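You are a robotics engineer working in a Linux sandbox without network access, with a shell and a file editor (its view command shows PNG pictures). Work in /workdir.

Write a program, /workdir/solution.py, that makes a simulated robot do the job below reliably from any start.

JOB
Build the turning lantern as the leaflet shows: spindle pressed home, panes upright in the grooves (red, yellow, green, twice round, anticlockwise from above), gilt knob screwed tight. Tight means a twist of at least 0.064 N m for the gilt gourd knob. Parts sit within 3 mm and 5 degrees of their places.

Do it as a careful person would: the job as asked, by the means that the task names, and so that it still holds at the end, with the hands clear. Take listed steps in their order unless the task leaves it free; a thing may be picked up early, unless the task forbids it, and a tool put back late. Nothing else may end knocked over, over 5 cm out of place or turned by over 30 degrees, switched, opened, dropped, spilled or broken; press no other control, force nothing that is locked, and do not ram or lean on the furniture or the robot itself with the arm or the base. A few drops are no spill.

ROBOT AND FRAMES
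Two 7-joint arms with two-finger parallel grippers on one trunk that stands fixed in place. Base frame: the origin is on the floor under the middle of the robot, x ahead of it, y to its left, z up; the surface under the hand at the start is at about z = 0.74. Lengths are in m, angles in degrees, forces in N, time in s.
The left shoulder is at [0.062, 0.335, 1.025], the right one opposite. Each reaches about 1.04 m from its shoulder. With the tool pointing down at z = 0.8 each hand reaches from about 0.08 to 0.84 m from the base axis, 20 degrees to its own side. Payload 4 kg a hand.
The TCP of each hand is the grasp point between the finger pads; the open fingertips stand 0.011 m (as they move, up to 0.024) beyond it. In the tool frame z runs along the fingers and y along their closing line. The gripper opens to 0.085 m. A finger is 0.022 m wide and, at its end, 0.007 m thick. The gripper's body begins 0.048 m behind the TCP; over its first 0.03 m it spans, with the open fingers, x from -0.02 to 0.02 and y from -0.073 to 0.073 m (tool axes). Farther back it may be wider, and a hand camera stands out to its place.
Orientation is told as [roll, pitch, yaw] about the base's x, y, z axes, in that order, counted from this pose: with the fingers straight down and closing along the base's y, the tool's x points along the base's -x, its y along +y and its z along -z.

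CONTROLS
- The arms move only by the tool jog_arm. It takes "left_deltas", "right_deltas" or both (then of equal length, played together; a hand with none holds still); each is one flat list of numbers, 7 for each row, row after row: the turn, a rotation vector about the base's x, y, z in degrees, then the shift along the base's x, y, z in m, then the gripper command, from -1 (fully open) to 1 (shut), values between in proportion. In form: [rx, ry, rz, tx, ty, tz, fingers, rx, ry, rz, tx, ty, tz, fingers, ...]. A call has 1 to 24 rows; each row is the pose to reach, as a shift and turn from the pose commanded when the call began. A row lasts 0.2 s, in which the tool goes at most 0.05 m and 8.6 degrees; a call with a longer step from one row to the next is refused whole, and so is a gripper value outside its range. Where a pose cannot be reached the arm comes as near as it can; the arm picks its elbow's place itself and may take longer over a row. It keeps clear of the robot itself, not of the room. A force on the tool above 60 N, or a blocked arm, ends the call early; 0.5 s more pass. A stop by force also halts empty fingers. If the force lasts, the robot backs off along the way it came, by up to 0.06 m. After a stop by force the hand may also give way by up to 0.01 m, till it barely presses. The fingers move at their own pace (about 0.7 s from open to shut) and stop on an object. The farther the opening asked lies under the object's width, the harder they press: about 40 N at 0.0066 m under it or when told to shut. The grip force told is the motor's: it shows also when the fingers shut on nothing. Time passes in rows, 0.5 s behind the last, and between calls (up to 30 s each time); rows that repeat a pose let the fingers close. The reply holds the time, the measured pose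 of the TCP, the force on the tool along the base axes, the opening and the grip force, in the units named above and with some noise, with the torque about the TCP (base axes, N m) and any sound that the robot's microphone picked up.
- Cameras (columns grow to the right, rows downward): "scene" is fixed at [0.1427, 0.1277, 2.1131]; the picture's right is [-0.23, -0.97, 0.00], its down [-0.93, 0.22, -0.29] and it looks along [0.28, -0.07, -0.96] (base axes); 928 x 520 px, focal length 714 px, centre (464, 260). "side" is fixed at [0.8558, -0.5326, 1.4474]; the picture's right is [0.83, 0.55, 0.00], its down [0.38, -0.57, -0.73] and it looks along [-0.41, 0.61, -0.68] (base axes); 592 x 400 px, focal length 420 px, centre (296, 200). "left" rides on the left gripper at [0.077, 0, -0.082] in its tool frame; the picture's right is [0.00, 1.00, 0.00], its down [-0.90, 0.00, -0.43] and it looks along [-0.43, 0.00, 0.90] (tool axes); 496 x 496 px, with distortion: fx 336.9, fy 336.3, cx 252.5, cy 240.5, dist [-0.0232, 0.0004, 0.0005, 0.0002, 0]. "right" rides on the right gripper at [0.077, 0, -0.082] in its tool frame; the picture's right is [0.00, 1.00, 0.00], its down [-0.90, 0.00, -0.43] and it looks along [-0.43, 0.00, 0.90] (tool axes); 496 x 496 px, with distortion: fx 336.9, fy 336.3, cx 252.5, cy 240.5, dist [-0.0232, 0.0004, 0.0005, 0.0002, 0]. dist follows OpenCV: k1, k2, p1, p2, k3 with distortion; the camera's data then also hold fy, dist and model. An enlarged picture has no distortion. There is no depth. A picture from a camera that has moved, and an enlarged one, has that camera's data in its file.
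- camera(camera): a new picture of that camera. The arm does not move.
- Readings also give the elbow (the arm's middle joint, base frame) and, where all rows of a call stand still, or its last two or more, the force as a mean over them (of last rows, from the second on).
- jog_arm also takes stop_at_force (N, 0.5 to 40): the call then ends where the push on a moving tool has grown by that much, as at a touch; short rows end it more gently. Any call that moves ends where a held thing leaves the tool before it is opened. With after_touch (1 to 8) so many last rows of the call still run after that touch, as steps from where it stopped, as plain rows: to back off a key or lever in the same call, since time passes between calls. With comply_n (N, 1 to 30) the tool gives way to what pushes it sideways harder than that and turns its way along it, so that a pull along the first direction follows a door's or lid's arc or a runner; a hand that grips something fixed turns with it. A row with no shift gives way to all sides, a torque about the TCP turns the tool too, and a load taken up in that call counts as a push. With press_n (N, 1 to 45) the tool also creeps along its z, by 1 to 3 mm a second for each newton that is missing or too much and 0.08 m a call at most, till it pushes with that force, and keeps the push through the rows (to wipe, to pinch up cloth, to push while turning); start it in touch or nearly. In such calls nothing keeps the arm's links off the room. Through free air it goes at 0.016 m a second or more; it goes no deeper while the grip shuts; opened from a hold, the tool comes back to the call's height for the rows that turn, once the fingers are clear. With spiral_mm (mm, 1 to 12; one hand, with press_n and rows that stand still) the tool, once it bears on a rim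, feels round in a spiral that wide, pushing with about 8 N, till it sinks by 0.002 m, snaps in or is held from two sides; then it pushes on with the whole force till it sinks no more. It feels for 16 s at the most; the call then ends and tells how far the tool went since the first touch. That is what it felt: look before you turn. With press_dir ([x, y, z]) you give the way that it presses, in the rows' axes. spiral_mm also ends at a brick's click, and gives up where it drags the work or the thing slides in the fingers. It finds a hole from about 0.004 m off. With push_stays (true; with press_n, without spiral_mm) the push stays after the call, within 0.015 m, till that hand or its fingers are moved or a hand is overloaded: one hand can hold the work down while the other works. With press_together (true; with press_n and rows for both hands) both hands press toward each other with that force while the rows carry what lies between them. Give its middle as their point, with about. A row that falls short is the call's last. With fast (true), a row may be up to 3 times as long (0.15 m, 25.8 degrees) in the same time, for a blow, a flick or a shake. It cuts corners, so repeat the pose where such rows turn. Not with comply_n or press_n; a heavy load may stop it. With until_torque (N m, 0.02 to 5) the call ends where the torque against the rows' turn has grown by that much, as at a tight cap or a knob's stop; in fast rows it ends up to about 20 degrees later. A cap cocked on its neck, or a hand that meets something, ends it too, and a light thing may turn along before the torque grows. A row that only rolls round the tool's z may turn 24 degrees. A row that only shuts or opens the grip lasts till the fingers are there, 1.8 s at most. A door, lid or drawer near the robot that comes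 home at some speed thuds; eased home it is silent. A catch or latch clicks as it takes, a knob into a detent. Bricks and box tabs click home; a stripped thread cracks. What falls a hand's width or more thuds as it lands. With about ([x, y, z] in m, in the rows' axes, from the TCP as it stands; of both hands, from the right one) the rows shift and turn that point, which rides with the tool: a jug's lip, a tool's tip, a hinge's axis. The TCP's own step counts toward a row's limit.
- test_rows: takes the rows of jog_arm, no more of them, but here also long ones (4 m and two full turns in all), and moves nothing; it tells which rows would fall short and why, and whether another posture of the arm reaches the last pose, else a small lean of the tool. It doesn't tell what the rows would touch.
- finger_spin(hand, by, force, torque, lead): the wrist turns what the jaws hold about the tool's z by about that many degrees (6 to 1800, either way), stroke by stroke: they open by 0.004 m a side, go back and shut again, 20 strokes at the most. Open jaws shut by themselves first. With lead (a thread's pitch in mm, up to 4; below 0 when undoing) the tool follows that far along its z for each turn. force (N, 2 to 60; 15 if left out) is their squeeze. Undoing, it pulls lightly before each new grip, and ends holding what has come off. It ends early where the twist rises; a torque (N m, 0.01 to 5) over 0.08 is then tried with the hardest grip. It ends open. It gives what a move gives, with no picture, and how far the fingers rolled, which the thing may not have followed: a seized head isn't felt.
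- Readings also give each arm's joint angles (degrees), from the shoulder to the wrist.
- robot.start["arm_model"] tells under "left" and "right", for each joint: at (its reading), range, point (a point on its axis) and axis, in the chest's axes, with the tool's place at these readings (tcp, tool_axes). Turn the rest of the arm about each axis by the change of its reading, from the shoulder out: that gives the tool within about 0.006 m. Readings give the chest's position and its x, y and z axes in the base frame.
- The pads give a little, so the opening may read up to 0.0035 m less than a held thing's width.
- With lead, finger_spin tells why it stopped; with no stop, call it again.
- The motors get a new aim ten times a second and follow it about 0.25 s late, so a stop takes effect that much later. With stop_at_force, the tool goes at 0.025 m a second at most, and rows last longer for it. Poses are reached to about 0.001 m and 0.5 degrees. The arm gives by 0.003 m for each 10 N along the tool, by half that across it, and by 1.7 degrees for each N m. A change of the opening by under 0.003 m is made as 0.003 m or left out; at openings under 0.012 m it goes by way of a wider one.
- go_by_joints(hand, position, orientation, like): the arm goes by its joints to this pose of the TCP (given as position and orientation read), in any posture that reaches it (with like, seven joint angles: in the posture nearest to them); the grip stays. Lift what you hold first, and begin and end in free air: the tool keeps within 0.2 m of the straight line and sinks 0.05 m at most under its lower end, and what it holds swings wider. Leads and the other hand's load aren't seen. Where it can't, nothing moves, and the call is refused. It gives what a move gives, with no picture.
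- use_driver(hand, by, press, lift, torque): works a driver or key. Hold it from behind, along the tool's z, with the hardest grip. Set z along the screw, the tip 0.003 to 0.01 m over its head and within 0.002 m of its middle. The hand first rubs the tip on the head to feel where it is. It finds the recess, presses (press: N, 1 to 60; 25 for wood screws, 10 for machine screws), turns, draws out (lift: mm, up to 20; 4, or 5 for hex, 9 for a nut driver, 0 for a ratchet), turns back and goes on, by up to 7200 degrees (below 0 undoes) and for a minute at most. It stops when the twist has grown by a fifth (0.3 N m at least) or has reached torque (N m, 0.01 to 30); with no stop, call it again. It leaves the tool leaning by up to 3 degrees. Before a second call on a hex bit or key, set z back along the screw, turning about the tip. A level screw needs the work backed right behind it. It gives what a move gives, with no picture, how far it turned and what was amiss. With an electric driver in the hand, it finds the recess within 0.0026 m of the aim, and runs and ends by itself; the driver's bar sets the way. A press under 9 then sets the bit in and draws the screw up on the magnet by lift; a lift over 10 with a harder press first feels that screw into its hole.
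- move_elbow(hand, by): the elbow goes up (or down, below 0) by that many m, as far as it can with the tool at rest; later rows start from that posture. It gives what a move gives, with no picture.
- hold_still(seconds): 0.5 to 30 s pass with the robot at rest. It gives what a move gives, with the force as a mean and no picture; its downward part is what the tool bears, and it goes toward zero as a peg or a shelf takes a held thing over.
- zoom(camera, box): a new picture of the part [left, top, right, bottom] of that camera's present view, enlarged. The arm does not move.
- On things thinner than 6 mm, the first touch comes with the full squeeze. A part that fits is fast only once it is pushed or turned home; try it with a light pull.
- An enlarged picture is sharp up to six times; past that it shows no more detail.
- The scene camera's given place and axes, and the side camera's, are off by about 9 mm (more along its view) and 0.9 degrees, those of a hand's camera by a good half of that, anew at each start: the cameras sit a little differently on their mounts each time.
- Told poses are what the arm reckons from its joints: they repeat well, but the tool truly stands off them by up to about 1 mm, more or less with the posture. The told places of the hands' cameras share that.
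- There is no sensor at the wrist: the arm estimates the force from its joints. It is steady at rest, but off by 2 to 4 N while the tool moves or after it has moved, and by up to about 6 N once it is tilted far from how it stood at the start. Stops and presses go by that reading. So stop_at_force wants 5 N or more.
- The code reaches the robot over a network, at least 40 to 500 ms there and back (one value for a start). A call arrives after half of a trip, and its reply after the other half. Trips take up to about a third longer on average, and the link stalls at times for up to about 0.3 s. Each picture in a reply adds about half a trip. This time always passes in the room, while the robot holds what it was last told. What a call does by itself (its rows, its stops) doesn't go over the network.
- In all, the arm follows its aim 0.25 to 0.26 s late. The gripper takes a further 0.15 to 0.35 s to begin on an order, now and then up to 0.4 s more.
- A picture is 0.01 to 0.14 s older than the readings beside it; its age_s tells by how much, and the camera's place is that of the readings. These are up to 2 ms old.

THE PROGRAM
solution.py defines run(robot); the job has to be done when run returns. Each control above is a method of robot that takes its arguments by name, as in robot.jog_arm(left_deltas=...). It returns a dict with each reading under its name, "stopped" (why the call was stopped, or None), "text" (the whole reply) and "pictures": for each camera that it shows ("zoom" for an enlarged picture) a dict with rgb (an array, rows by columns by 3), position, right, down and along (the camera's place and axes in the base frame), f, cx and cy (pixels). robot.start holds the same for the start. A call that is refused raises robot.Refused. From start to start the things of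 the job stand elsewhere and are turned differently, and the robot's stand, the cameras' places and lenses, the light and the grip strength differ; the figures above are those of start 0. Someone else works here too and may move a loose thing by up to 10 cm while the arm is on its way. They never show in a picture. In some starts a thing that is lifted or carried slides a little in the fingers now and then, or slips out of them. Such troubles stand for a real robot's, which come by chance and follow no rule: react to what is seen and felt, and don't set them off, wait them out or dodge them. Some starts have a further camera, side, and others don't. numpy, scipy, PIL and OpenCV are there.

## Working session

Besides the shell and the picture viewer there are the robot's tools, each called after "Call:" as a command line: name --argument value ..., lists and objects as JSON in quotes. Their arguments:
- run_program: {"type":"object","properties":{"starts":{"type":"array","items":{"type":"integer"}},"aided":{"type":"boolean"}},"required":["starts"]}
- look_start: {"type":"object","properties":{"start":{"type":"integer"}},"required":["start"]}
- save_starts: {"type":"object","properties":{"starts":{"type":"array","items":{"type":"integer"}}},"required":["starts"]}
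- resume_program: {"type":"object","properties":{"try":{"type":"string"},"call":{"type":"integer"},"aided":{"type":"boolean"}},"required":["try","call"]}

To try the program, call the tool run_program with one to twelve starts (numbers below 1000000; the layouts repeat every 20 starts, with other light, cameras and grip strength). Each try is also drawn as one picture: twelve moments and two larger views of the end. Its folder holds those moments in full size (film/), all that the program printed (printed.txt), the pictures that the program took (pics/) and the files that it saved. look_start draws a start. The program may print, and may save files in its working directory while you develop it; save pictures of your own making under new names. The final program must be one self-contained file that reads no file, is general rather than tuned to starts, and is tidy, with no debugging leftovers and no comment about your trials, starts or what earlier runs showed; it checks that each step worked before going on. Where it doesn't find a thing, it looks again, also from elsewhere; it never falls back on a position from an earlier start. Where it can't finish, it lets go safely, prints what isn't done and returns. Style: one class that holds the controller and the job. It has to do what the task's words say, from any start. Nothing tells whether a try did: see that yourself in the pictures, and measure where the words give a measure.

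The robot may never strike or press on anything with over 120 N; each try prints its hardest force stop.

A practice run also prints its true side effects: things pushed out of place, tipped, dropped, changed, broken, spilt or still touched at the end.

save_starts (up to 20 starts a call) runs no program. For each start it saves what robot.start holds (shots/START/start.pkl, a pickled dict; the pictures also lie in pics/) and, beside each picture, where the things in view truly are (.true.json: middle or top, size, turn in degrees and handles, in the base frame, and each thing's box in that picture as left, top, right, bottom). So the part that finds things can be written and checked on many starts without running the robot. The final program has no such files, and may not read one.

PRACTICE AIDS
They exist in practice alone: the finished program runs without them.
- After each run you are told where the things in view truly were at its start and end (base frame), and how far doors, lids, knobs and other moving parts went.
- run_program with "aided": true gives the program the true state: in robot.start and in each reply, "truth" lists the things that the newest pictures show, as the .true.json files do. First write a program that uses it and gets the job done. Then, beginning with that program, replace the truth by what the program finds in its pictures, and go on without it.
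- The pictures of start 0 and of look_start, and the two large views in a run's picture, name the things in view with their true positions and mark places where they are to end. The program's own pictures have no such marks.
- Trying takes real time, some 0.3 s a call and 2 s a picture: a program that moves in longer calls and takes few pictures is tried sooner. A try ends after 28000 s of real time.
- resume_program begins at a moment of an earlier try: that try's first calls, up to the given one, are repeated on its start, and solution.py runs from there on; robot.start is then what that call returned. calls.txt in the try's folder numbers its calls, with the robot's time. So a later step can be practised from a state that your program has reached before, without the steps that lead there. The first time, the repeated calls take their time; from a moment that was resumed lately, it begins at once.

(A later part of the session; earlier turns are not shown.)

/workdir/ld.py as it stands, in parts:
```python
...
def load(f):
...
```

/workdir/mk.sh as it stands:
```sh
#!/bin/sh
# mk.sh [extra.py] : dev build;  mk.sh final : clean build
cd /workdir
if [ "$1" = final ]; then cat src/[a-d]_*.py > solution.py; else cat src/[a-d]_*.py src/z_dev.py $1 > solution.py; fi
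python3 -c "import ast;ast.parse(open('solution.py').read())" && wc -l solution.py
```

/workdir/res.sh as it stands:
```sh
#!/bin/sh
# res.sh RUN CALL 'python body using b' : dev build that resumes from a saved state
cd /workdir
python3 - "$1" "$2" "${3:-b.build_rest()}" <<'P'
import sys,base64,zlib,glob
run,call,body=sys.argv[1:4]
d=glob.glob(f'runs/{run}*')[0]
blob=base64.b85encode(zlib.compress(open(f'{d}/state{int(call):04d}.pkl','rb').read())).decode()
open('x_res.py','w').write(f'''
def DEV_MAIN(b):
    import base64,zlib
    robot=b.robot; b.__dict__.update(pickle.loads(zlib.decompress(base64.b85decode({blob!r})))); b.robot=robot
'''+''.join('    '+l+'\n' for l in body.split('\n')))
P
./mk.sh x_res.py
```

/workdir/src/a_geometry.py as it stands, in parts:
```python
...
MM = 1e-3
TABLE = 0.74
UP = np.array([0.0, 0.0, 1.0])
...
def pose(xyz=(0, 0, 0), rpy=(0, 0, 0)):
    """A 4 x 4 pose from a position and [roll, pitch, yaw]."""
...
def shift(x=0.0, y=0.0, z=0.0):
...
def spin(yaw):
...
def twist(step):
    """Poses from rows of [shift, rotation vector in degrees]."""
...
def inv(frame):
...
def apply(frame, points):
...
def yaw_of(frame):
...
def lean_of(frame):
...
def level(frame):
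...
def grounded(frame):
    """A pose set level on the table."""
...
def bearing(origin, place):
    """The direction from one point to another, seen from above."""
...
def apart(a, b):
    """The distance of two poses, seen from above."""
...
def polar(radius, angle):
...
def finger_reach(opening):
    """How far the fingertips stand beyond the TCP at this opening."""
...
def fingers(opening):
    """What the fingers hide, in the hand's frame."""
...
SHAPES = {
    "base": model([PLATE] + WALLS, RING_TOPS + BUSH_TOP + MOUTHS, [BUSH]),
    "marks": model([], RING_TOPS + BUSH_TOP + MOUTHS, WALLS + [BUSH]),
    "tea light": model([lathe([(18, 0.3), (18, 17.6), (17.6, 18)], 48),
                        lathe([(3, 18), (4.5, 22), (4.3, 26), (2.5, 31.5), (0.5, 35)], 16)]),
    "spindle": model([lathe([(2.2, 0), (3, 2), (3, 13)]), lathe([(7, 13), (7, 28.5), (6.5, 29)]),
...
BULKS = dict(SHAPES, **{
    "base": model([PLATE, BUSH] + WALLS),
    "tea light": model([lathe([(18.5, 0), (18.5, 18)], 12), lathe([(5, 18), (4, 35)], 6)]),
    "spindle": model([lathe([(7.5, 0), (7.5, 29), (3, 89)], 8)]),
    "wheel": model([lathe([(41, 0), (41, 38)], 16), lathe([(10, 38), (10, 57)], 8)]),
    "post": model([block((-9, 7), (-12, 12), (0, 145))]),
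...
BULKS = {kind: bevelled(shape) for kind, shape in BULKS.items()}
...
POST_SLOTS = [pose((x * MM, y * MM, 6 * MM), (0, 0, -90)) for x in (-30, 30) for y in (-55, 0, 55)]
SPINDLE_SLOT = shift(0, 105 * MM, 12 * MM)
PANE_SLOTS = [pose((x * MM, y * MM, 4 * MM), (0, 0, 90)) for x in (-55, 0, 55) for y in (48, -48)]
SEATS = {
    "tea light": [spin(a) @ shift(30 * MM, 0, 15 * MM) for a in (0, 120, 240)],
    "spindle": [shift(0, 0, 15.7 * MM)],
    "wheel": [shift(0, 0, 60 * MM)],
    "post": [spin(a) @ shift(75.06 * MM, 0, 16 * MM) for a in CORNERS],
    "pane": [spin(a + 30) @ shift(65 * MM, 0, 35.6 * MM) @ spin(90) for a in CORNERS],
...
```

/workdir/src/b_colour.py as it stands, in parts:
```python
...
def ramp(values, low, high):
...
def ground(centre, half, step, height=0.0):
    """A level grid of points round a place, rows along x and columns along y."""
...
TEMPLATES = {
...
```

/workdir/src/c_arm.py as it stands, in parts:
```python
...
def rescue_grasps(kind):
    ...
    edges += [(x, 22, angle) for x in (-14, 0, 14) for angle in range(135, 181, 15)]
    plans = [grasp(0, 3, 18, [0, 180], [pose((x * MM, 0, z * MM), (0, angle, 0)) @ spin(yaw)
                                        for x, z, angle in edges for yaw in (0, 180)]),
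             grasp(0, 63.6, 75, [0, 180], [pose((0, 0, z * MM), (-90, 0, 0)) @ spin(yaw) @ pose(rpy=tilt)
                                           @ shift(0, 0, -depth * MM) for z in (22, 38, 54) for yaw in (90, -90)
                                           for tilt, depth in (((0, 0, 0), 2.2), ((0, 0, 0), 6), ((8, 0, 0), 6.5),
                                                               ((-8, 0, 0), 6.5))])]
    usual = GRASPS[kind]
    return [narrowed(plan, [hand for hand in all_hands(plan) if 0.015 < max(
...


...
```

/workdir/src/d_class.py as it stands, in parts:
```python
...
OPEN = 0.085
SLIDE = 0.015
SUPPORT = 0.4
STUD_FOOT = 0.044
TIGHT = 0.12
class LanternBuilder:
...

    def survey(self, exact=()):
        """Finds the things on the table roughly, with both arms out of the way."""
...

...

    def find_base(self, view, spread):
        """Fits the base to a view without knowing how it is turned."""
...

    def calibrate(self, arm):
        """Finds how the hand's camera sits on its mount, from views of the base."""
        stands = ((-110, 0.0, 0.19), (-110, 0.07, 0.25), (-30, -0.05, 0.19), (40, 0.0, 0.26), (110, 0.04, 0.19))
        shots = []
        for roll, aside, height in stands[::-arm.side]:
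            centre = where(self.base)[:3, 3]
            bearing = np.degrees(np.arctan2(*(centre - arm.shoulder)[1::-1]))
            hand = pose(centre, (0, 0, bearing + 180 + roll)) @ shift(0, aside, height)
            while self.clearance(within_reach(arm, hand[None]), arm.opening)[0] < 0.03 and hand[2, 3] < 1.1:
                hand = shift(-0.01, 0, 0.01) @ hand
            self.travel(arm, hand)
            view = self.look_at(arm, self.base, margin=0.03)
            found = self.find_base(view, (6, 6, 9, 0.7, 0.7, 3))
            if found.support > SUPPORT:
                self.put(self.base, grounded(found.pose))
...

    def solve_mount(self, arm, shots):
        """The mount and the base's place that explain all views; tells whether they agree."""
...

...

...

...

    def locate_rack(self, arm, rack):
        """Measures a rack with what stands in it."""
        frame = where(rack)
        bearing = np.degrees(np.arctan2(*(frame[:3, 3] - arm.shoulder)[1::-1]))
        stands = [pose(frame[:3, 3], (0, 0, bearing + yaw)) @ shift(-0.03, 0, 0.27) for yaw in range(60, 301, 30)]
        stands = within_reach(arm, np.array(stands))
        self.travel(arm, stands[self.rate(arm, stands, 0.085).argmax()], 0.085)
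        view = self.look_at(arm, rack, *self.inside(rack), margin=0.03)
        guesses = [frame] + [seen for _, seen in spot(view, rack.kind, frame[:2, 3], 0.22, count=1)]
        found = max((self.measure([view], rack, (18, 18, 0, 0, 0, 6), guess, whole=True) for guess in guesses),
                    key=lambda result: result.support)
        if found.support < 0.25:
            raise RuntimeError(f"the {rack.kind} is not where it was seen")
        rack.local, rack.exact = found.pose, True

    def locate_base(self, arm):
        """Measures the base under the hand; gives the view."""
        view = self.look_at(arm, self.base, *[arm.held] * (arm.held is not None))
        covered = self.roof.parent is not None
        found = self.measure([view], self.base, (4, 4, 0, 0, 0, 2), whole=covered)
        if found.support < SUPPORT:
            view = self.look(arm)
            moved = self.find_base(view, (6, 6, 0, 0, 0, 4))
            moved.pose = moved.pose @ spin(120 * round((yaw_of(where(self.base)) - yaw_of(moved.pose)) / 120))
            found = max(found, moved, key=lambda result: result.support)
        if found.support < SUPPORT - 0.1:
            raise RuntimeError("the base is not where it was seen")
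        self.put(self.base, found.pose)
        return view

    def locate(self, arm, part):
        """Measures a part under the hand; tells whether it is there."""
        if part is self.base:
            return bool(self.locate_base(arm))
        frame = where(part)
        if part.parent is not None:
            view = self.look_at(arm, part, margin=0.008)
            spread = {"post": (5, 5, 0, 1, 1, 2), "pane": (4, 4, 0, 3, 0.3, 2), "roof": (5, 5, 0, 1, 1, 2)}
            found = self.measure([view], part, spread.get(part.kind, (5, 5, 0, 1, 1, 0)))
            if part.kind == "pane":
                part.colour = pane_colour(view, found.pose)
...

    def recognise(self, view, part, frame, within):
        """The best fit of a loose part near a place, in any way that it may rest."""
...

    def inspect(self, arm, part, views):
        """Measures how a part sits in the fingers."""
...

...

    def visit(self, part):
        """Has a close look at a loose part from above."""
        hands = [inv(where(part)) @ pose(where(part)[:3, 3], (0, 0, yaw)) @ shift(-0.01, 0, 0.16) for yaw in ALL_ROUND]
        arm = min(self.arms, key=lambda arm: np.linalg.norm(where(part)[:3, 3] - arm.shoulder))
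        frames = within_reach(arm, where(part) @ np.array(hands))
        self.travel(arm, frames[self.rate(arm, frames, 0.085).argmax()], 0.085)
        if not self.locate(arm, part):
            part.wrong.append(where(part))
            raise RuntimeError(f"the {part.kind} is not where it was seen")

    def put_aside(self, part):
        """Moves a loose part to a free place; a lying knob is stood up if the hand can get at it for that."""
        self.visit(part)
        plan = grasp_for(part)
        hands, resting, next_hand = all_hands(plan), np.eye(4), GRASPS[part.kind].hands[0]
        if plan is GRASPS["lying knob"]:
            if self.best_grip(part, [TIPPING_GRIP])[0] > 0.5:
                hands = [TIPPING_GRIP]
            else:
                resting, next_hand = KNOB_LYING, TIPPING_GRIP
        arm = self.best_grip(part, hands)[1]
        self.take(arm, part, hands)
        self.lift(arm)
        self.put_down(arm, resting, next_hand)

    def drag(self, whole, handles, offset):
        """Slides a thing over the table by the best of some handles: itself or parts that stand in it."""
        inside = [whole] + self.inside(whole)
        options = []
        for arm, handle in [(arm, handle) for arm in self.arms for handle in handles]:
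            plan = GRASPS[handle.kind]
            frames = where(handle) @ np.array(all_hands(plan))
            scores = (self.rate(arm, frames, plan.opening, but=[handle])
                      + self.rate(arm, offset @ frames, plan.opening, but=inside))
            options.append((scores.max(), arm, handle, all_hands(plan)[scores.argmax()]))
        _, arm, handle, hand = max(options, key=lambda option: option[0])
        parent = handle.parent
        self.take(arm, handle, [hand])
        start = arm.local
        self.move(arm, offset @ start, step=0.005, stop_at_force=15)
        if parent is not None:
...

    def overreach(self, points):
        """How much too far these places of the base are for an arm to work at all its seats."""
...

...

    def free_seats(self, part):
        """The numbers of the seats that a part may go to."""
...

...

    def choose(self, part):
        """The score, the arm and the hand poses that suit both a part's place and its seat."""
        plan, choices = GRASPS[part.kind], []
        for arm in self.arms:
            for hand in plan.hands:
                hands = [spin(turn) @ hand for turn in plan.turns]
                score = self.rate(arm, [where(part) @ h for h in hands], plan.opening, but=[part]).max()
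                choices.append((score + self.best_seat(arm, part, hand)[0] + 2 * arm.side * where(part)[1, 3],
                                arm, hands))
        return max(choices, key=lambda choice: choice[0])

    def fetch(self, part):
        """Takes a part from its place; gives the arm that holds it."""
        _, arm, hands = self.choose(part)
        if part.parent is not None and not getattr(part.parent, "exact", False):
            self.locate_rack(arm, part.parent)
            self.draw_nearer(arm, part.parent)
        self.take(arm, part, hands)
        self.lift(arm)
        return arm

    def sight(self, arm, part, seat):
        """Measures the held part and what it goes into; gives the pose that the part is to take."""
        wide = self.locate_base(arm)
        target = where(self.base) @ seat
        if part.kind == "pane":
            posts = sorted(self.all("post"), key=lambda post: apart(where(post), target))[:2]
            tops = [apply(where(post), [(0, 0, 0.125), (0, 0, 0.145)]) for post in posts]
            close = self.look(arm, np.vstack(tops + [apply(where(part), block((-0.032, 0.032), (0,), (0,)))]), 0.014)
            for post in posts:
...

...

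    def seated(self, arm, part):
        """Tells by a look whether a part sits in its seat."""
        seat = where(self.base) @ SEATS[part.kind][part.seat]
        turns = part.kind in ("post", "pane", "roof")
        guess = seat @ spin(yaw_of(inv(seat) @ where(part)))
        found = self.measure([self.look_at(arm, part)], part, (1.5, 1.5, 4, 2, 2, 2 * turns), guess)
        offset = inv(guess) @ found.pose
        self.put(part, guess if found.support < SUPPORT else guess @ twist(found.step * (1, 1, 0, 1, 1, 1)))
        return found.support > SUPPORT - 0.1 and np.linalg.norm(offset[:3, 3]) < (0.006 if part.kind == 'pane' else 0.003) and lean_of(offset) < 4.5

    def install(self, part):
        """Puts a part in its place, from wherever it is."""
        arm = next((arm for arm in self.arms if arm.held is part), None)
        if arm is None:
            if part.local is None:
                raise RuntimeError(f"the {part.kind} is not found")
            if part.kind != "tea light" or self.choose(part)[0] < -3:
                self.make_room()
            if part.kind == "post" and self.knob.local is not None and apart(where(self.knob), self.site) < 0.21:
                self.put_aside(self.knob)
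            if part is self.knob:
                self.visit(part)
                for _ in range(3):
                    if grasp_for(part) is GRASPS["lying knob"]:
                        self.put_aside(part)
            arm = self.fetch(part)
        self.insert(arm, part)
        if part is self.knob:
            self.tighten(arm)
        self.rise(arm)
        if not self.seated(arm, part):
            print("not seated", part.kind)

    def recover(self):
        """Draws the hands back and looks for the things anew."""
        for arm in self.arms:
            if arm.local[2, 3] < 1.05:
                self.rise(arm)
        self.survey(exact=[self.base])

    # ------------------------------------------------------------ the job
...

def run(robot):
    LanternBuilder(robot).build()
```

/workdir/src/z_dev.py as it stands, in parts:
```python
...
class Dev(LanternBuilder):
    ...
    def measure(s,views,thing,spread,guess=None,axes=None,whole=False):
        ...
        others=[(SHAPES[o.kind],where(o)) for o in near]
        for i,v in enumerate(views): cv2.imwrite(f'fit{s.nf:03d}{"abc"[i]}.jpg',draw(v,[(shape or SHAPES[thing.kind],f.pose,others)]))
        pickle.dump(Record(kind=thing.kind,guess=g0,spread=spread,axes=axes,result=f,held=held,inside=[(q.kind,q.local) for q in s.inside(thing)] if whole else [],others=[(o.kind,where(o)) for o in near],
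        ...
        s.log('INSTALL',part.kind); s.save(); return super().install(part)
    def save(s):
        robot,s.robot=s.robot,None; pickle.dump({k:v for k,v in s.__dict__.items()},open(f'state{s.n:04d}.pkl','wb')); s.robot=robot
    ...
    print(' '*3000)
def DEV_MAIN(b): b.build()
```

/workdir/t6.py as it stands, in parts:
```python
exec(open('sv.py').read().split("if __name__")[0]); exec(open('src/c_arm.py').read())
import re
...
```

```bash
cd /workdir && python3 - <<'P'
s=open('src/d_class.py').read()
def between(a,b): return s[s.index(a):s.index(b)]
head=s[:s.index('    def survey(self')]
find_base=between('    def find_base(','    def calibrate(')
solve=between('    def solve_mount(','    def locate_rack(')
recognise=between('    def recognise(','    def inspect(')
seats=between('    def free_seats(','    def choose(')
room=between('    def overreach(','    def free_seats(')
insertion=between('    def sight(','    def seated(')
new=head+'''    def nearest_arm(self, place):
        return min(self.arms, key=lambda arm: np.linalg.norm(place - arm.shoulder))

    def hover(self, arm, centre, offset, rolls=range(-120, 121, 30)):
        """Brings the open hand over a place, with the best of some rolls; with none its camera is on the far side."""
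        hands = np.array([pose(centre, (0, 0, bearing(centre, arm.shoulder) + roll)) @ shift(*offset) for roll in rolls])
        hand = hands[self.rate(arm, within_reach(arm, hands), OPEN).argmax()]
        while self.clearance(within_reach(arm, hand[None]), OPEN)[0] < 0.03 and hand[2, 3] < 1.1:
            hand = shift(-0.01, 0, 0.01) @ hand
        self.travel(arm, hand, OPEN)

    def survey(self):
        """Finds roughly the loose things whose places are not known, with both arms out of the way."""
        for arm in self.arms:
            self.park(arm)
        scene = self.overview()
        if self.base.exact:
            score, seen = spot(scene, "base", where(self.base)[:2, 3], 0.17, count=1)[0]
            if score > 0.5 and apart(seen, where(self.base)) < 0.04:
                scene.frame[:2, 3] += where(self.base)[:2, 3] - seen[:2, 3]
        self.table = table_outline(scene)
        wanted = [thing for thing in self.things if thing.kind in LOOSE and thing.local is None]
        views = [scene] + [self.look(arm) for arm in self.arms]
        sightings = [(score, frame, kind) for kind in sorted({thing.kind for thing in wanted}) for view in views
                     for score, frame in spot(view, kind, step=0.003 if kind in GRASPS else 0.005, count=5)]
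        self.assign(wanted, sightings, 0.66)
        for arm, x, y in [(arm, x, y) for x, y in ((0.33, 0.2), (0.56, 0.2), (0.5, 0.52)) for arm in self.arms]:
            missing = sorted({thing.kind for thing in wanted if thing.local is None})
            if missing:
                self.travel(arm, pose((x, y * arm.side, 1.1), (0, 0, -50 * arm.side)), OPEN)
                view = self.look(arm)
                sightings += [(score, frame, kind) for kind in missing for score, frame in spot(view, kind, count=5)]
                self.assign(wanted, sightings, 0.66)
        self.assign(wanted, sightings, 0.4)

    def assign(self, wanted, sightings, least):
        """Gives things the best sightings that do not lie in other things; places tried in vain count less."""
        for thing in wanted:
            thing.local, thing.exact = None, False
        sightings = [(score - 0.25 * sum(apart(frame, place) < 0.025 for thing in self.all(kind) for place in thing.wrong),
                      frame, kind) for score, frame, kind in sightings]
        for score, frame, kind in sorted(sightings, key=lambda item: -item[0]):
            thing = next((thing for thing in wanted if thing.kind == kind and thing.local is None), None)
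            if thing is not None and score >= least:
                points = apply(frame, TEMPLATES[kind].regions[0][1] * (0.6 * MM, 0.6 * MM, 0) + (0, 0, 0.01))
                if gaps(np.vstack([points, points.mean(0)])[None], 0, self.standing())[0] > 0:
                    thing.local = frame

'''+find_base+'''    def calibrate(self, arm):
        """Finds how the hand's camera sits on its mount, from views of the base."""
        stands = ((-110, 0.0, 0.19), (-110, 0.07, 0.25), (-30, -0.05, 0.19), (40, 0.0, 0.26), (110, 0.04, 0.19))
        shots = []
        for roll, aside, height in stands[::-arm.side]:
            self.hover(arm, where(self.base)[:3, 3], (0, aside, height), [roll])
            view = self.look_at(arm, self.base, margin=0.03)
            found = self.find_base(view, (6, 6, 9, 0.7, 0.7, 3))
            if found.support > SUPPORT:
                self.put(self.base, grounded(found.pose))
                shots.append((view, found.pose))
        return len(shots) >= 4 and self.solve_mount(arm, shots)

'''+solve+'''    def locate_rack(self, arm, rack):
        """Measures a rack with what stands in it; gives the view."""
        frame = where(rack)
        self.hover(arm, frame[:3, 3], (-0.03, 0, 0.27))
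        view = self.look_at(arm, rack, *self.inside(rack), margin=0.03)
        guesses = [frame] + [seen for _, seen in spot(view, rack.kind, frame[:2, 3], 0.22, count=1)]
        found = max((self.measure([view], rack, (18, 18, 0, 0, 0, 6), guess, whole=True) for guess in guesses),
                    key=lambda result: result.support)
        if found.support < 0.25:
            self.miss(rack)
        rack.local, rack.exact = found.pose, True
        return view

    def miss(self, thing):
        """Notes that a thing is not where it was thought to be."""
        if thing.seat is None and thing is not self.base:
            thing.wrong.append(where(thing))
            self.forget(thing)
        raise RuntimeError(f"the {thing.kind} is not where it was seen")

    def locate_base(self, arm):
        """Measures the base under the hand; gives the view."""
        view = self.look_at(arm, self.base, *[arm.held] * (arm.held is not None))
        found = self.measure([view], self.base, (4, 4, 0, 0, 0, 2), whole=self.roof.seat is not None)
        for height in (0, 0.08):
            if found.support < SUPPORT - 0.1 * (height > 0):
                self.move(arm, within_reach(arm, raised(arm.local, height)[None])[0])
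                view = self.look(arm)
                moved = self.find_base(view, (6, 6, 0, 0, 0, 4))
                moved.pose = moved.pose @ spin(120 * round((yaw_of(where(self.base)) - yaw_of(moved.pose)) / 120))
                found = max(found, moved, key=lambda result: result.support)
        if found.support < SUPPORT - 0.1:
            self.miss(self.base)
        self.put(self.base, found.pose)
        return view

    def locate(self, arm, part):
        """Measures a part under the hand; tells whether it is there."""
        if part is self.base:
            return bool(self.locate_base(arm))
        frame = where(part)
        view = self.look_at(arm, part, margin=0.025 if part.parent is None else 0.008)
        if part.parent is not None:
            spread = {"post": (5, 5, 0, 1, 1, 2), "pane": (4, 4, 0, 3, 0.3, 2), "roof": (5, 5, 0, 1, 1, 2)}
            found = self.measure([view], part, spread.get(part.kind, (5, 5, 0, 1, 1, 0)))
        elif part.rack is not None:
            found = self.measure([view], part, (2, 2, 2, 1, 1, 1), axes=frame @ shift(0, 0, 0.054))
        else:
            found = self.recognise(view, part, frame, 0.06)
            if found.support < SUPPORT:
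                found = self.recognise(self.look(arm), part, frame, 0.16)
        if found.support < SUPPORT:
            return False
        if part.parent is not None:
            part.parent.local = shift(*(found.pose - frame)[:2, 3] * 0.7) @ part.parent.local
            if part.kind == "pane":
                part.colour = pane_colour(view, found.pose)
            found.pose = level(found.pose)
        self.put(part, found.pose)
        return True

'''+recognise+'''    def visit(self, part):
        """Has a close look at a loose part from above; tells whether it is there."""
        arm = self.nearest_arm(where(part)[:3, 3])
        self.hover(arm, where(part)[:3, 3], (-0.01, 0, 0.16))
        return self.locate(arm, part)

    def seek(self, thing):
        """Finds a thing whose place is not known: near where it last was, and then all over the table."""
        if thing.rack is not None:
            arm = self.nearest_arm(where(thing.rack)[:3, 3])
            view = self.locate_rack(arm, thing.rack)
            slot = where(thing.rack) @ thing.slot
            if thing.kind != "pane" and self.measure([view], thing, (2, 2, 0, 1, 1, 2), slot).support > SUPPORT:
                thing.parent, thing.local = thing.rack, thing.slot
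                return
            places = [thing.last[:2, 3]] + [(x, y) for y in (-0.45, -0.15, 0.15, 0.45) for x in (0.35, 0.62)]
            any(self.find_fallen(thing, place) for place in places)
        elif thing.kind in RESTING and thing.last is not None:
            thing.local, thing.last = pose((*thing.last[:2, 3], TABLE)), None
            if not self.visit(thing):
                thing.local = None
        if thing.local is None and thing.rack is None:
            self.survey()
        if thing.local is None:
            raise RuntimeError(f"the {thing.kind} is not found")

    def find_fallen(self, part, place):
        """Looks from four sides for a rack's part that has fallen near a place; tells whether it is there."""
        points = np.vstack([ground(place, 0.2, 0.006, height) for height in np.arange(0.002, 0.1, 0.008)])
        votes = np.where(self.on_table(points, 0), 0.0, -9.0)
        centre, views = np.array([*place, TABLE + 0.03]), []
        arm = self.nearest_arm(centre)
        for roll in (120, 45, -45, -120)[::arm.side]:
            self.hover(arm, centre, (-0.05, 0, 0.22), [roll])
            views.append(self.look(arm))
            evidence(views[-1], "vivid" if part.kind == "pane" else "solid", self.standing())
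            votes += sampled(views[-1], cv2.blur(views[-1].evidence, (7, 7)), points)
            seeds = points.reshape(-1, 3)[np.argsort(-votes, axis=None)[:200]]
            if votes.max() > 0.9:
                centre[:2] = np.median(seeds[:50, :2], axis=0)
            elif len(views) > 1:
                return False
        frame, share = cover(views, SHAPES[part.kind], seeds)
        views.insert(0, self.look(arm, apply(frame, np.vstack(BULKS[part.kind].corners)), 0.01))
        found = self.measure(views, part, (2, 2, 2, 2, 2, 2), frame, frame @ shift(0, 0, 0.054))
        if share < 0.15 or found.support < SUPPORT:
            return False
        others = [(SHAPES[thing.kind], where(thing)) for thing in self.standing()]
        part.local = max(found.pose, found.pose @ pose((0, 0, 0.108), (0, 180, 0)),
                         key=lambda upright: band_contrast(views, upright, others))
        return True

    def inspect(self, arm, part, views):
        """Measures how a part sits in the fingers, where it may have slid down."""
        turns = part.kind in ("post", "pane", "roof")
        top = apply(part.local, np.vstack(SHAPES[part.kind].corners))[:, 2].max()
        slack, pads = min(top + finger_reach(arm.opening), 0.03), arm.local @ shift(0, 0, -0.012)
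        firm = self.measure(views, part, (1.5, 0.7, 1.2, 0.7, 1.2, turns), axes=pads)
        slid = self.measure(views, part, (1.5, 1, slack / 2 / MM, 1, 2, 2 * turns),
                            arm.local @ shift(0, 0, -slack / 2) @ part.local, pads)
        found = slid if slid.support > firm.support + 0.04 else firm
        if found.support < SUPPORT - 0.1:
            raise RuntimeError(f"the {part.kind} is not seen in the fingers")
        self.put(part, found.pose)

    # ------------------------------------------------------------ taking and putting down

    def take(self, arm, part, plan):
        """Takes a part with the best of a plan's grips."""
        hands = all_hands(plan)
        for attempt in range(5):
            frames = where(part) @ np.array(hands)
            scores = self.rate(arm, frames, plan.opening, but=[part])
            if scores.max() < -5:
                raise RuntimeError(f"the {part.kind} cannot be reached")
            best = frames[scores.argmax()]
            back = apply(inv(best) @ where(part), np.vstack(BULKS[part.kind].corners))[:, 2].max() + 0.036
            self.travel(arm, best @ shift(0, 0, back), plan.opening)
            if not self.locate(arm, part):
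                self.look_again(arm, part, attempt)
                continue
            grip = min(hands, key=lambda hand: np.abs(where(part) @ hand - best).sum())
            target = where(part) @ grip
            if apart(target, best) > 0.015 or self.rate(arm, [target], plan.opening, but=[part])[0] < -5:
                continue
            over = within_reach(arm, (target @ shift(0, 0, back - 0.006))[None])[0]
            self.move(arm, over)
            if not self.move(arm, target, step=0.005, stop_at_force=9):
                part.home = Record(parent=part.parent, pose=where(part))
                if self.clasp(arm, part, plan, grip):
                    return
            self.move(arm, over)
        raise RuntimeError(f"the {part.kind} could not be gripped")

    def look_again(self, arm, part, attempt):
        """Looks from higher up for a part that is not under the hand."""
        if attempt < 3 and part.parent is self.base:
            self.locate_base(arm)
        elif attempt < 3 and part.parent is not None:
            self.locate_rack(arm, part.parent)
        elif part.rack is not None or not self.visit(part):
            self.miss(part)

    def clasp(self, arm, part, plan, grip):
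        """Shuts the fingers on a part; tells whether they hold it."""
        self.set_opening(arm, plan.width - (0.004 if plan.width > 0.06 else 0.008))
        if not self.grips(arm, plan):
            self.set_opening(arm, plan.opening)
            return False
        arm.held, part.parent, part.local, part.width, part.usual = part, arm, inv(grip), arm.opening, False
        return True

    def lift(self, arm):
        """Lifts what was just taken straight out of its rack or off the table."""
        self.move(arm, raised(arm.local, 0.024), step=0.008)

    def release(self, arm, parent):
        """Lets go of what the hand holds."""
        part, frame = arm.held, where(arm.held)
        arm.held, part.parent = None, parent
        self.put(part, frame)
        self.set_opening(arm, part.width + 0.012)

    def rise(self, arm):
        """Draws the hand back along its fingers."""
        self.move(arm, within_reach(arm, (arm.local @ shift(0, 0, 0.045))[None])[0], step=0.048)

    def on_table(self, points, margin):
        """Which points lie that far inside the table's edge."""
        return (points[..., :2] @ self.table[:, :2].T + self.table[:, 2]).max(-1) < -margin

    def set_at(self, arm, place, parent):
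        """Lowers the held part to a pose and lets go of it there."""
        part = arm.held
        target = place @ inv(part.local)
        if np.linalg.norm((target - arm.local)[:3, 3]) > 0.003:
            self.travel(arm, raised(target, 0.024 + SLIDE))
            self.move(arm, raised(target, -0.0003), step=0.002, stop_at_force=7)
        if where(part)[2, 3] - place[2, 3] > 0.004 + SLIDE:
            self.move(arm, raised(target, 0.05))
            raise RuntimeError(f"the {part.kind} met something on its way down")
        self.release(arm, parent)
        self.put(part, place)
        self.rise(arm)

    def put_down(self, arm, resting, next_plan):
        """Sets the held part on a free place, so that it rests as given and suits its next grip."""
        part = arm.held
        size = np.linalg.norm(apply(resting, np.vstack(BULKS[part.kind].corners))[:, :2], axis=1).max()
        points = ground((0.5, 0), (0.26, 0.55), 0.025, 0.01).reshape(-1, 3)
        room = gaps(points[:, None], size, self.standing())
        lantern = np.min([np.linalg.norm(points - frame[:3, 3], axis=1) for frame in (where(self.base), self.site)], 0)
        worth = (12 * np.minimum(room, 0.06) + 12 * np.minimum(lantern - size, 0.22)
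                 - np.linalg.norm(points - where(part)[:3, 3], axis=1))
        reach = np.linalg.norm((points - arm.shoulder)[:, :2], axis=1)
        free = np.flatnonzero(self.on_table(points, size + 0.04) & (room > 0.015) & (lantern > size + 0.12)
                              & (reach > 0.3) & (reach < 0.66))
        free = free[np.argsort(-worth[free])[:36]]
        if not len(free):
            raise RuntimeError(f"there is no room to put the {part.kind} down")
        places = np.array([pose((*points[k, :2], TABLE), (0, 0, yaw)) @ resting
                           for k in free for yaw in range(0, 360, 30)])
        scores = np.repeat(worth[free], 12) + sum(self.rate(arm, places @ hand, part.width + 0.016)
                                                  for hand in (inv(part.local), next_plan.hands[0]))
        self.set_at(arm, places[scores.argmax()], None)

    def put_back(self, arm):
        """Sets the held part where it was taken from."""
        part = arm.held
        if part.usual and part.rack is not None:
            self.set_at(arm, max((where(part.rack) @ part.slot @ spin(turn) for turn in GRASPS[part.kind].turns), key=lambda
                                 slot: self.rate(arm, [slot @ inv(part.local)], part.width)[0]), part.rack)
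        else:
            self.set_at(arm, part.home.pose, part.home.parent)

    def best_grip(self, part, plan):
        """The score of the best of a plan's grips on a part, and the arm for it."""
        frames = where(part) @ np.array(all_hands(plan))
        return max(((self.rate(arm, frames, plan.opening, but=[part]).max() + 2 * arm.side * where(part)[1, 3], arm)
                    for arm in self.arms), key=lambda option: option[0])

    def put_aside(self, part):
        """Moves a loose part to a free place; a lying knob is stood up if the hand can get at it for that."""
        if not self.visit(part):
            self.miss(part)
        usual, lean = GRASPS[part.kind], lean_of(where(part))
        if lean < 45:
            ways = [(plan, np.eye(4), usual) for plan in (usual, leaning(usual))]
        else:
            ways = [(lying_knob([30 - tilt], [180]), pose((0, 0, tilt / 5 * MM), (0, tilt, 0)), usual)
                    for tilt in (0, 15) if lean - tilt < 105]
            ways.append((lying_knob(range(-45, 31, 15), [180, 0]), KNOB_LYING, lying_knob([30], [180])))
        plan, resting, next_plan = next((way for way in ways if self.best_grip(part, way[0])[0] > 0.3),
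                                        max(ways, key=lambda way: self.best_grip(part, way[0])[0]))
        arm = self.best_grip(part, plan)[1]
        self.take(arm, part, plan)
        self.lift(arm)
        self.put_down(arm, resting, next_plan)
        if not self.visit(part):
            self.miss(part)

    # ------------------------------------------------------------ making room

    def drag(self, whole, handles, offset):
        """Slides a thing over the table by the best of some handles: itself or parts that stand in it."""
        inside = [whole] + self.inside(whole)
        options = []
        for arm, handle in [(arm, handle) for arm in self.arms for handle in handles]:
            plan = GRASPS[handle.kind]
            frames = where(handle) @ np.array(all_hands(plan))
            scores = (self.rate(arm, frames, plan.opening, but=[handle])
                      + self.rate(arm, offset @ frames, plan.opening, but=inside))
            options.append((scores.max(), arm, handle, narrowed(plan, [all_hands(plan)[scores.argmax()]])))
        _, arm, handle, plan = max(options, key=lambda option: option[0])
        parent = handle.parent
        self.take(arm, handle, plan)
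        start = arm.local
        arm.held, handle.parent = None, parent
        self.put(handle, handle.home.pose)
        self.move(arm, offset @ start, step=0.005, stop_at_force=15)
        whole.local = shift(*(arm.local - start)[:2, 3]) @ whole.local
        self.set_opening(arm, handle.width + 0.012)
        self.rise(arm)

'''+room+'''    # ------------------------------------------------------------ picking up what has fallen

    def best_rescue(self, part):
        """The score, the arm and the plan of the best way to pick up a fallen part."""
        options = []
        for rank, plan in enumerate([GRASPS[part.kind]] + rescue_grasps(part.kind)):
            hands = np.array([hand for hand in all_hands(plan) if lean_of(where(part) @ hand) < 70])
            for arm in self.arms if len(hands) else ():
                frames = where(part) @ hands
                scores = 2 * frames[:, 2, 2] - 0.5 * rank + np.minimum(*(
                    self.rate(arm, frames @ shift(0, 0, back), plan.opening, but=[part]) for back in (0, 0.04)))
                options.append((scores.max(), arm, plan, hands[scores.argmax()]))
        return max(options, key=lambda option: option[0])

    def rescue(self, part):
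        """Picks up a fallen part; gives the arm that then holds it with its usual grip."""
        for _ in range(5):
            score, arm, plan, hand = self.best_rescue(part)
            if score > -3:
                self.take(arm, part, narrowed(plan, [hand]))
                self.lift(arm)
                return arm if plan is GRASPS[part.kind] else self.hand_over(arm, part)
            self.nudge(part)
            self.forget(part)
            self.seek(part)
        raise RuntimeError(f"the fingers cannot get at the {part.kind}")

    def nudge(self, part):
        """Draws a lying pane to where there is more room round it, with the fingertips pressed on its face."""
        frame = where(part)
        if abs(frame[2, 1]) < 0.7:
            raise RuntimeError(f"the fingers cannot get at the {part.kind}")
        face = apply(frame, np.array([(x, 1.5 * np.sign(frame[2, 1]), z) for x in (-32, -16, 0, 16, 32)
                                      for z in range(0, 109, 18)]) * MM)
        touch = np.average(face, axis=0, weights=np.exp((TABLE - face[:, 2]) / 0.01))
        arm = self.nearest_arm(touch)
        ways = np.array([(*polar(length, angle), 0) for length in (0.03, 0.05, 0.08) for angle in ALL_ROUND])
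        flat = face * (1, 1, 0) + (TABLE + 0.012) * UP
        room = np.array([gaps(flat + share * ways[:, None], 0, self.standing(part)) for share in (0, 0.25, 0.5, 1)])
        reach = np.linalg.norm((touch + ways - arm.shoulder)[:, :2], axis=1)
        way = ways[np.argmax(4 * np.minimum(room[-1], 0.03) + 8 * np.diff(np.minimum(room, 0.005), axis=0).min(0)
                             - np.linalg.norm(ways, axis=1) - 3 * np.maximum(np.abs(reach - 0.48) - 0.18, 0)
                             - ~self.on_table(face.mean(0) + ways, 0.07))]
        hands = np.array([pose(touch, (0, lean, yaw)) @ shift(0, 0, finger_reach(0.02) + abs(lean) / 5 * MM)
                          for lean in (0, 25, -25) for yaw in ALL_ROUND])
        scores = 3 * hands[:, 2, 2] + sum(self.rate(arm, shift(*step + 0.005 * UP) @ hands, 0.02, but=[part])
                                          for step in (0 * way, way))
        if scores.max() < -3:
            raise RuntimeError(f"the {part.kind} cannot be reached")
        hand = hands[scores.argmax()]
        self.travel(arm, raised(hand, 0.012), 0.02)
        self.move(arm, raised(hand, -0.005), step=0.0015, stop_at_force=6)
        self.move(arm, shift(*way) @ arm.local, step=0.004, press_n=8)
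        self.rise(arm)

    def meeting(self, giver, relative, opening):
        """The best pose for a hand to offer its part to the other one, which is to come as given in its frame."""
        random = np.random.default_rng()
        frames = np.tile(np.eye(4), (30000, 1, 1))
        frames[:, :3, :3] = Rotation.random(len(frames), random_state=random).as_matrix()
        frames[:, :3, 3] = random.uniform((0.34, -0.25, 0.88), (0.6, 0.25, 1.06), (len(frames), 3))
        backs = [frames[:, :3, 2] * (1, giver.side, 1), (frames @ relative)[:, :3, 2] * (1, -giver.side, 1)]
        frames = frames[(np.min(backs, axis=0)[:, 1:] > (0.3, 0.05)).all(1)][:1500]
        taker, foot = self.other(giver), (frames @ giver.held.local)[:, :3, 3]
        scores = (self.rate(giver, frames, giver.opening) - 3 * frames[:, 2, 3]
                  + 20 * np.minimum(self.clearance(frames, giver.opening, giver.held), 0.04)
                  + 10 * np.minimum(gaps((foot * (1, 1, 0) + (TABLE + 0.01) * UP)[:, None], 0, self.standing()), 0.08))
        for arm, hands in ((giver, frames), (taker, frames @ relative), (taker, frames @ relative @ shift(0, 0, STAND_OFF))):
            scores += self.rate(arm, hands, opening) - 2 * ramp(np.abs(posture(arm, hands)[1] - 70), 25, 45)
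        return frames[scores.argmax()]

    def hand_over(self, giver, part):
        """Passes a part to the other hand, which takes it with its usual grip; gives that arm."""
        taker, plan = self.other(giver), GRASPS[part.kind]
        grip = max(all_hands(plan), key=lambda hand: hand_gap(part.local @ hand, plan.opening, giver.opening))
        offer = self.meeting(giver, part.local @ grip, plan.opening)
        self.travel(taker, offer @ part.local @ grip @ shift(0, 0, STAND_OFF), plan.opening)
        try:
            self.go(giver, offer)
            for arm, back, spread in ((giver, 0.045, (8, 2, 8, 8, 6, 3)), (taker, 0, (2.5, 2.5, 2, 1.5, 1.5, 1.5))):
                found = self.measure([self.look_at(arm, part)], part, spread, axes=arm.local @ shift(0, 0, -0.02))
                if found.support > SUPPORT - 0.1:
                    self.put(part, found.pose)
                if self.move(taker, where(part) @ grip @ shift(0, 0, back), step=0.03 if back else 0.005,
                             **({} if back else {"stop_at_force": 9})):
                    raise RuntimeError(f"the {part.kind} was in the way of the fingers")
            width = part.width
            if not self.clasp(taker, part, plan, grip):
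                raise RuntimeError(f"the {part.kind} was not handed over")
            giver.held = None
            self.set_opening(giver, width + 0.016)
            self.move(giver, giver.local @ shift(0, 0, 0.08), step=0.02)
        finally:
            self.move(taker, offer @ relative @ shift(0, 0, STAND_OFF))
        return taker

    # ------------------------------------------------------------ setting parts in

'''.replace('''        offer = self.meeting(giver, part.local @ grip, plan.opening)
        self.travel(taker, offer @ part.local @ grip @ shift(0, 0, STAND_OFF), plan.opening)
''','''        offer = self.meeting(giver, part.local @ grip, plan.opening)
        waiting = offer @ part.local @ grip @ shift(0, 0, STAND_OFF)
        self.travel(taker, waiting, plan.opening)
''').replace("offer @ relative @ shift(0, 0, STAND_OFF))\n        return","waiting)\n        return")+seats+'''    def choose(self, part):
        """The score, the arm and the plan that suit both a part's place and its seat."""
        usual, choices = GRASPS[part.kind], []
        for arm in self.arms:
            for hand in usual.hands:
                plan = narrowed(usual, [spin(turn) @ hand for turn in usual.turns])
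                score = self.rate(arm, where(part) @ np.array(plan.hands), plan.opening, but=[part]).max()
                choices.append((score + self.best_seat(arm, part, hand)[0] + 2 * arm.side * where(part)[1, 3], arm, plan))
        return max(choices, key=lambda choice: choice[0])

    def fetch(self, part):
        """Takes a part from where it is; gives the arm that holds it."""
        if part.rack is not None and part.parent is None:
            return self.rescue(part)
        if part.parent is None:
            if part is self.knob and not self.visit(part):
                self.miss(part)
            for _ in range(4):
                if lean_of(where(part)) > 45 or self.choose(part)[0] < -5:
                    self.put_aside(part)
        _, arm, plan = self.choose(part)
        if part.parent is part.rack is not None and not part.rack.exact:
            self.locate_rack(arm, part.rack)
            self.draw_nearer(arm, part.rack)
        self.take(arm, part, plan)
        self.lift(arm)
        return arm

'''+insertion+'''    def seated(self, arm, part):
        """Tells by a look whether a part sits in its seat."""
        seat = where(self.base) @ SEATS[part.kind][part.seat]
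        turns = part.kind in ("post", "pane", "roof")
        guess = seat @ spin(yaw_of(inv(seat) @ where(part)))
        found = self.measure([self.look_at(arm, part)], part, (1.5, 1.5, 4, 2, 2, 2 * turns), guess)
        offset = inv(guess) @ found.pose
        self.put(part, guess if found.support < SUPPORT else guess @ twist(found.step * (1, 1, 0, 1, 1, 1)))
        return (found.support > SUPPORT - 0.1 and lean_of(offset) < 4.5
                and np.linalg.norm(offset[:3, 3]) < (0.006 if part.kind == "pane" else 0.003))

    def install(self, part):
        """Puts a part in its place, from wherever it is."""
        arm = next((arm for arm in self.arms if arm.held is part), None)
        if arm is None:
            if part.kind != "tea light" or self.choose(part)[0] < -3:
                self.make_room()
            if part.kind == "post" and self.knob.local is not None and apart(where(self.knob), self.site) < 0.21:
                self.put_aside(self.knob)
            arm = self.fetch(part)
            part.usual = True
        self.insert(arm, part)
        if part is self.knob:
            self.tighten(arm)
        self.rise(arm)
        if part is not self.knob and not self.seated(arm, part):
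            print("not seated", part.kind)

    # ------------------------------------------------------------ the job

    def prepare(self):
        """Parks the arms, finds the things and calibrates the hands' cameras."""
        for arm in self.arms:
            self.call("go_by_joints", hand=arm.name, position=arm.park[:3, 3].tolist(),
                      orientation=[0, 0, -90 * arm.side], like=[-10, 15, 0, 85, 0, 80, -80])
        self.survey()
        for arm in self.arms:
            if not any(self.calibrate(arm) for _ in range(3)):
                raise RuntimeError(f"the {arm.name} camera could not be calibrated")
        self.base.exact, self.site = True, where(self.base)
        for thing in self.things:
            if thing.parent is None and thing is not self.base:
                thing.local = None
        self.survey()

    def next_part(self, waiting):
        """The part to go on with; a fallen one that the fingers cannot get at waits for the others."""
        for thing in [waiting[0].rack] * (waiting[0].rack is not None) + waiting:
            if thing.local is None:
                self.seek(thing)
        held = [part for part in waiting if any(arm.held is part for arm in self.arms)]
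        fallen = [part for part in waiting if part.rack is not None and part.parent is None]
        if held or not fallen:
            return (held + waiting)[0]
        best = max(waiting, key=lambda part: self.choose(part)[0] if part.parent is not None
                   else 9 if self.best_rescue(part)[0] > -3 else -5)
        return best

    def recover(self):
        """Draws the hands back, and sets down what is not on its way to a seat."""
        for arm in self.arms:
            if arm.held is not None and not arm.held.usual:
                self.put_back(arm)
            elif arm.local[2, 3] < 1.0:
                self.rise(arm)

    def complete(self, kind):
        """Installs all parts of a kind, and tries again after a trouble."""
        troubles = []
        while waiting := [part for part in self.all(kind) if part.seat is None]:
            try:
                if troubles and troubles[-1] is not None:
                    troubles.append(None)
                    self.recover()
                self.install(self.next_part(waiting))
                for part in waiting:
                    if part.rack is not None and part.parent is None and part.local is not None:
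                        self.forget(part)
            except (RuntimeError, ValueError) as trouble:
                print("TROUBLE", trouble)
                troubles.append(trouble)
                if len(troubles) > 14:
                    raise

    def build(self):
        self.prepare()
        self.build_rest()

    def build_rest(self):
        for kind in STEPS:
            self.complete(kind)
        for arm in self.arms:
            self.park(arm)


def run(robot):
    LanternBuilder(robot).build()
'''
new=new.replace("SLIDE = 0.015\n","SLIDE = 0.015\nSTAND_OFF = 0.18\n")
open('src/d_class.py','w').write(new)

s=open('src/c_arm.py').read()
a=s.index('    plans = [grasp(0, 3, 18'); b=s.index('    usual = GRASPS[kind]')
s=s[:a]+'''    plans = [grasp(0, 3, 18, [0, 180], [pose((x * MM, 0, z * MM), (0, angle, 0)) @ spin(yaw)
                                        for x, z, angle in edges for yaw in (0, 180)])]
    plans += [grasp(-depth, 63.6, 75, [0, 180], [pose((0, 0, z * MM), (-90, 0, 0)) @ spin(yaw) @ pose(rpy=(roll, 0, 0))
                                                 for z in (22, 38, 54) for yaw in (90, -90) for roll in rolls])
              for depth, rolls in ((6, [0]), (2.2, [0]), (6.5, [8, -8]))]
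'''+s[b:]
open('src/c_arm.py','w').write(s)

s=open('res.sh').read()
s=s.replace("b.robot=robot\n","b.robot=robot; upgrade(b)\n")
open('res.sh','w').write(s)
s=open('src/z_dev.py').read()
s=s.replace('''def run(robot):''','''def upgrade(b):
    slots={'spindle':[SPINDLE_SLOT],'post':POST_SLOTS,'pane':PANE_SLOTS}
    for t in b.things:
        k=[i for i,o in enumerate(b.all(t.kind)) if o is t][0]
        d=dict(rack=b.all('pane rack' if t.kind=='pane' else 'post rack')[0] if t.kind in slots else None,slot=slots[t.kind][k] if t.kind in slots else None,colour=None,exact=t is b.base,last=getattr(t,'lost_at',None),home=None,width=None,usual=False)
        for a,v in d.items(): t.__dict__.setdefault(a,v)
def run(robot):''')
s=s.replace('''    def save(s):''','''    drops=()
    def lift(s,arm):
        super().lift(arm)
        if s.drops and s.drops[0] is None: s.drops.pop(0)
        elif s.drops:
            dx,dy,dz,rx,ry=s.drops.pop(0); s.log('DEV DROP',arm.held.kind,dx,dy,dz,rx,ry)
            s.move(arm,raised(arm.local,dz*MM),shift(dx*MM,dy*MM,dz*MM)@arm.local@pose(rpy=(rx,ry,0)))
            arm.grip=0.0; s.move(arm,raised(arm.local,0.05),step=0.012)
    def best_rescue(s,part):
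        r=super().best_rescue(part); s.log('RESCUE %.2f'%r[0],r[1].name,'w%.1f'%(r[2].width*1e3),'usual' if r[2] is GRASPS[part.kind] else '',show(r[3]),'lean %.0f'%lean_of(where(part)@r[3])); return r
    def find_fallen(s,part,place):
        r=super().find_fallen(part,place); s.log('FALLEN',r,part.kind,part.colour,show(where(part)@shift(0,0,.054)) if r else place); s.save(); return r
    def save(s):''')
s=s.replace('''def DEV_MAIN(b): b.build()''','''def DEV_MAIN(b): b.build()
_bc=band_contrast
def band_contrast(*a):
    r=_bc(*a); print('band %.2f'%r); return r''')
s=s.replace("'abc\"[i]","'abcdef\"[i]").replace('{"abc"[i]}','{"abcdef"[i]}')
open('src/z_dev.py','w').write(s)
P
./mk.sh && cat > t3.py <<'P'
from ld import *
import time
b=load('runs/020_start30/state0289.pkl'); upgrade(b)
t=time.time(); print([len(p.hands) for p in rescue_grasps('pane')],time.time()-t)
part=[p for p in b.all('pane') if p.local is None][0]
part.local=pose((.6481,-.2543,.796),(122.1,-89.6,141.3))
t=time.time(); r=b.best_rescue(part); print(time.time()-t)
g=r[1]; g.held=part; part.parent=g; part.local=inv(r[3]); g.opening=0.003
plan=GRASPS['pane']
for h in all_hands(plan): print(hand_gap(part.local@h,plan.opening,g.opening))
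grip = max(all_hands(plan), key=lambda hand: hand_gap(part.local @ hand, plan.opening, g.opening))
for k in range(3):
    t=time.time(); o=b.meeting(g,part.local@grip,plan.opening); T=o@part.local@grip
    print(show(o),o[:3,2],np.ravel(posture(g,o[None])),show(T),T[:3,2],np.ravel(posture(b.other(g),np.array([T,T@shift(0,0,.18)]))),time.time()-t)
P
python3 t3.py
```

```text
1943 solution.py
[116, 12, 12, 24] 0.04518938064575195
 289  632.8 RESCUE 2.07 right w3.0  [34.0 0.0 20.0|180.0 -90.0 0.0] lean 0
0.06679701805114746
0.05220940603242501
0.05220940603242501
[353.4 -231.9 893.4|47.3 -34.7 72.9] [ 0.589 -0.586  0.557] [  0.482  86.429 -66.351] [354.2 -144.5 923.5|-46.7 -33.8 -44.8] [0.242 0.785 0.57 ] [  0.443   0.457  53.525  71.211  90.434 101.04 ] 2.0859293937683105
[365.7 -78.6 888.5|26.7 -27.6 83.5] [ 0.4   -0.461  0.792] [  0.455  64.706 -81.004] [360.7 12.9 901.3|-40.7 -52.4 -49.1] [0.1   0.881 0.463] [ 0.334  0.378 62.688 78.106 40.691 55.989] 1.905043601989746
[417.9 -166.1 892.4|44.5 -51.0 81.7] [ 0.614 -0.649  0.448] [  0.547  94.81  -56.152] [404.7 -90.5 944.0|-29.6 -26.6 -46.6] [0.09  0.622 0.777] [  0.466   0.504  45.016  69.082 119.525 128.505] 1.6983537673950195
```

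```bash
cd /workdir && ./res.sh 020_start30 289 "b.recover(); b.complete('pane')"
```

```text
1948 solution.py
```

Call:
resume_program --try "020_start30" --call 289

```text
start 30: the program ran to its end; ended at 847 s after 96 calls; force stops 0; side effects: none; picture: runs/023_start30/film.png
truly, at the start (base frame, m): lantern base middle [0.639, 0.065, 0.758], turned 146.0 degrees; battery tea light middle [0.458, -0.016, 0.757], turned -84.0 degrees; battery tea light middle [0.449, 0.089, 0.757], turned -5.0 degrees; battery tea light middle [0.383, 0.191, 0.757], turned -105.0 degrees; paper carp wheel middle [0.476, -0.188, 0.768], turned -38.0 degrees; grooved lantern post middle [0.649, 0.403, 0.818], turned -88.0 degrees; grooved lantern post middle [0.651, 0.348, 0.818], turned -88.0 degrees; grooved lantern post middle [0.653, 0.293, 0.818], turned -88.0 degrees; grooved lantern post middle [0.709, 0.405, 0.818], turned -88.0 degrees; grooved lantern post middle [0.711, 0.35, 0.818], turned -88.0 degrees; grooved lantern post middle [0.713, 0.295, 0.818], turned -88.0 degrees; red lantern pane middle [0.596, -0.187, 0.798], turned -94.0 degrees; yellow lantern pane middle [0.589, -0.282, 0.798], turned -94.0 degrees; green lantern pane middle [0.65, -0.19, 0.798], turned -94.0 degrees; red lantern pane middle [0.644, -0.286, 0.798], turned -94.0 degrees; yellow lantern pane middle [0.705, -0.194, 0.798], turned -94.0 degrees
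truly, at the end (base frame, m): lantern base middle [0.534, 0.005, 0.758], turned 146.0 degrees; battery tea light middle [0.517, -0.019, 0.772], turned -57.0 degrees; battery tea light middle [0.521, 0.032, 0.772], turned 53.0 degrees; battery tea light middle [0.564, 0.004, 0.772], turned 152.0 degrees; paper carp wheel middle [0.534, 0.005, 0.829], turned 18.0 degrees; grooved lantern post middle [0.473, 0.046, 0.828], turned 146.0 degrees; grooved lantern post middle [0.468, -0.027, 0.828], turned -154.0 degrees; grooved lantern post middle [0.529, -0.067, 0.828], turned -93.0 degrees; grooved lantern post middle [0.539, 0.078, 0.828], turned 86.0 degrees; grooved lantern post middle [0.599, 0.038, 0.828], turned 26.0 degrees; grooved lantern post middle [0.594, -0.035, 0.828], turned -34.0 degrees; red lantern pane middle [0.469, 0.01, 0.83], turned -94.0 degrees; yellow lantern pane middle [0.497, -0.049, 0.83], turned -34.0 degrees; green lantern pane middle [0.506, 0.064, 0.83], turned 26.0 degrees; red lantern pane middle [0.598, 0.002, 0.83], turned 86.0 degrees; yellow lantern pane middle [0.57, 0.06, 0.83], turned -34.0 degrees
```

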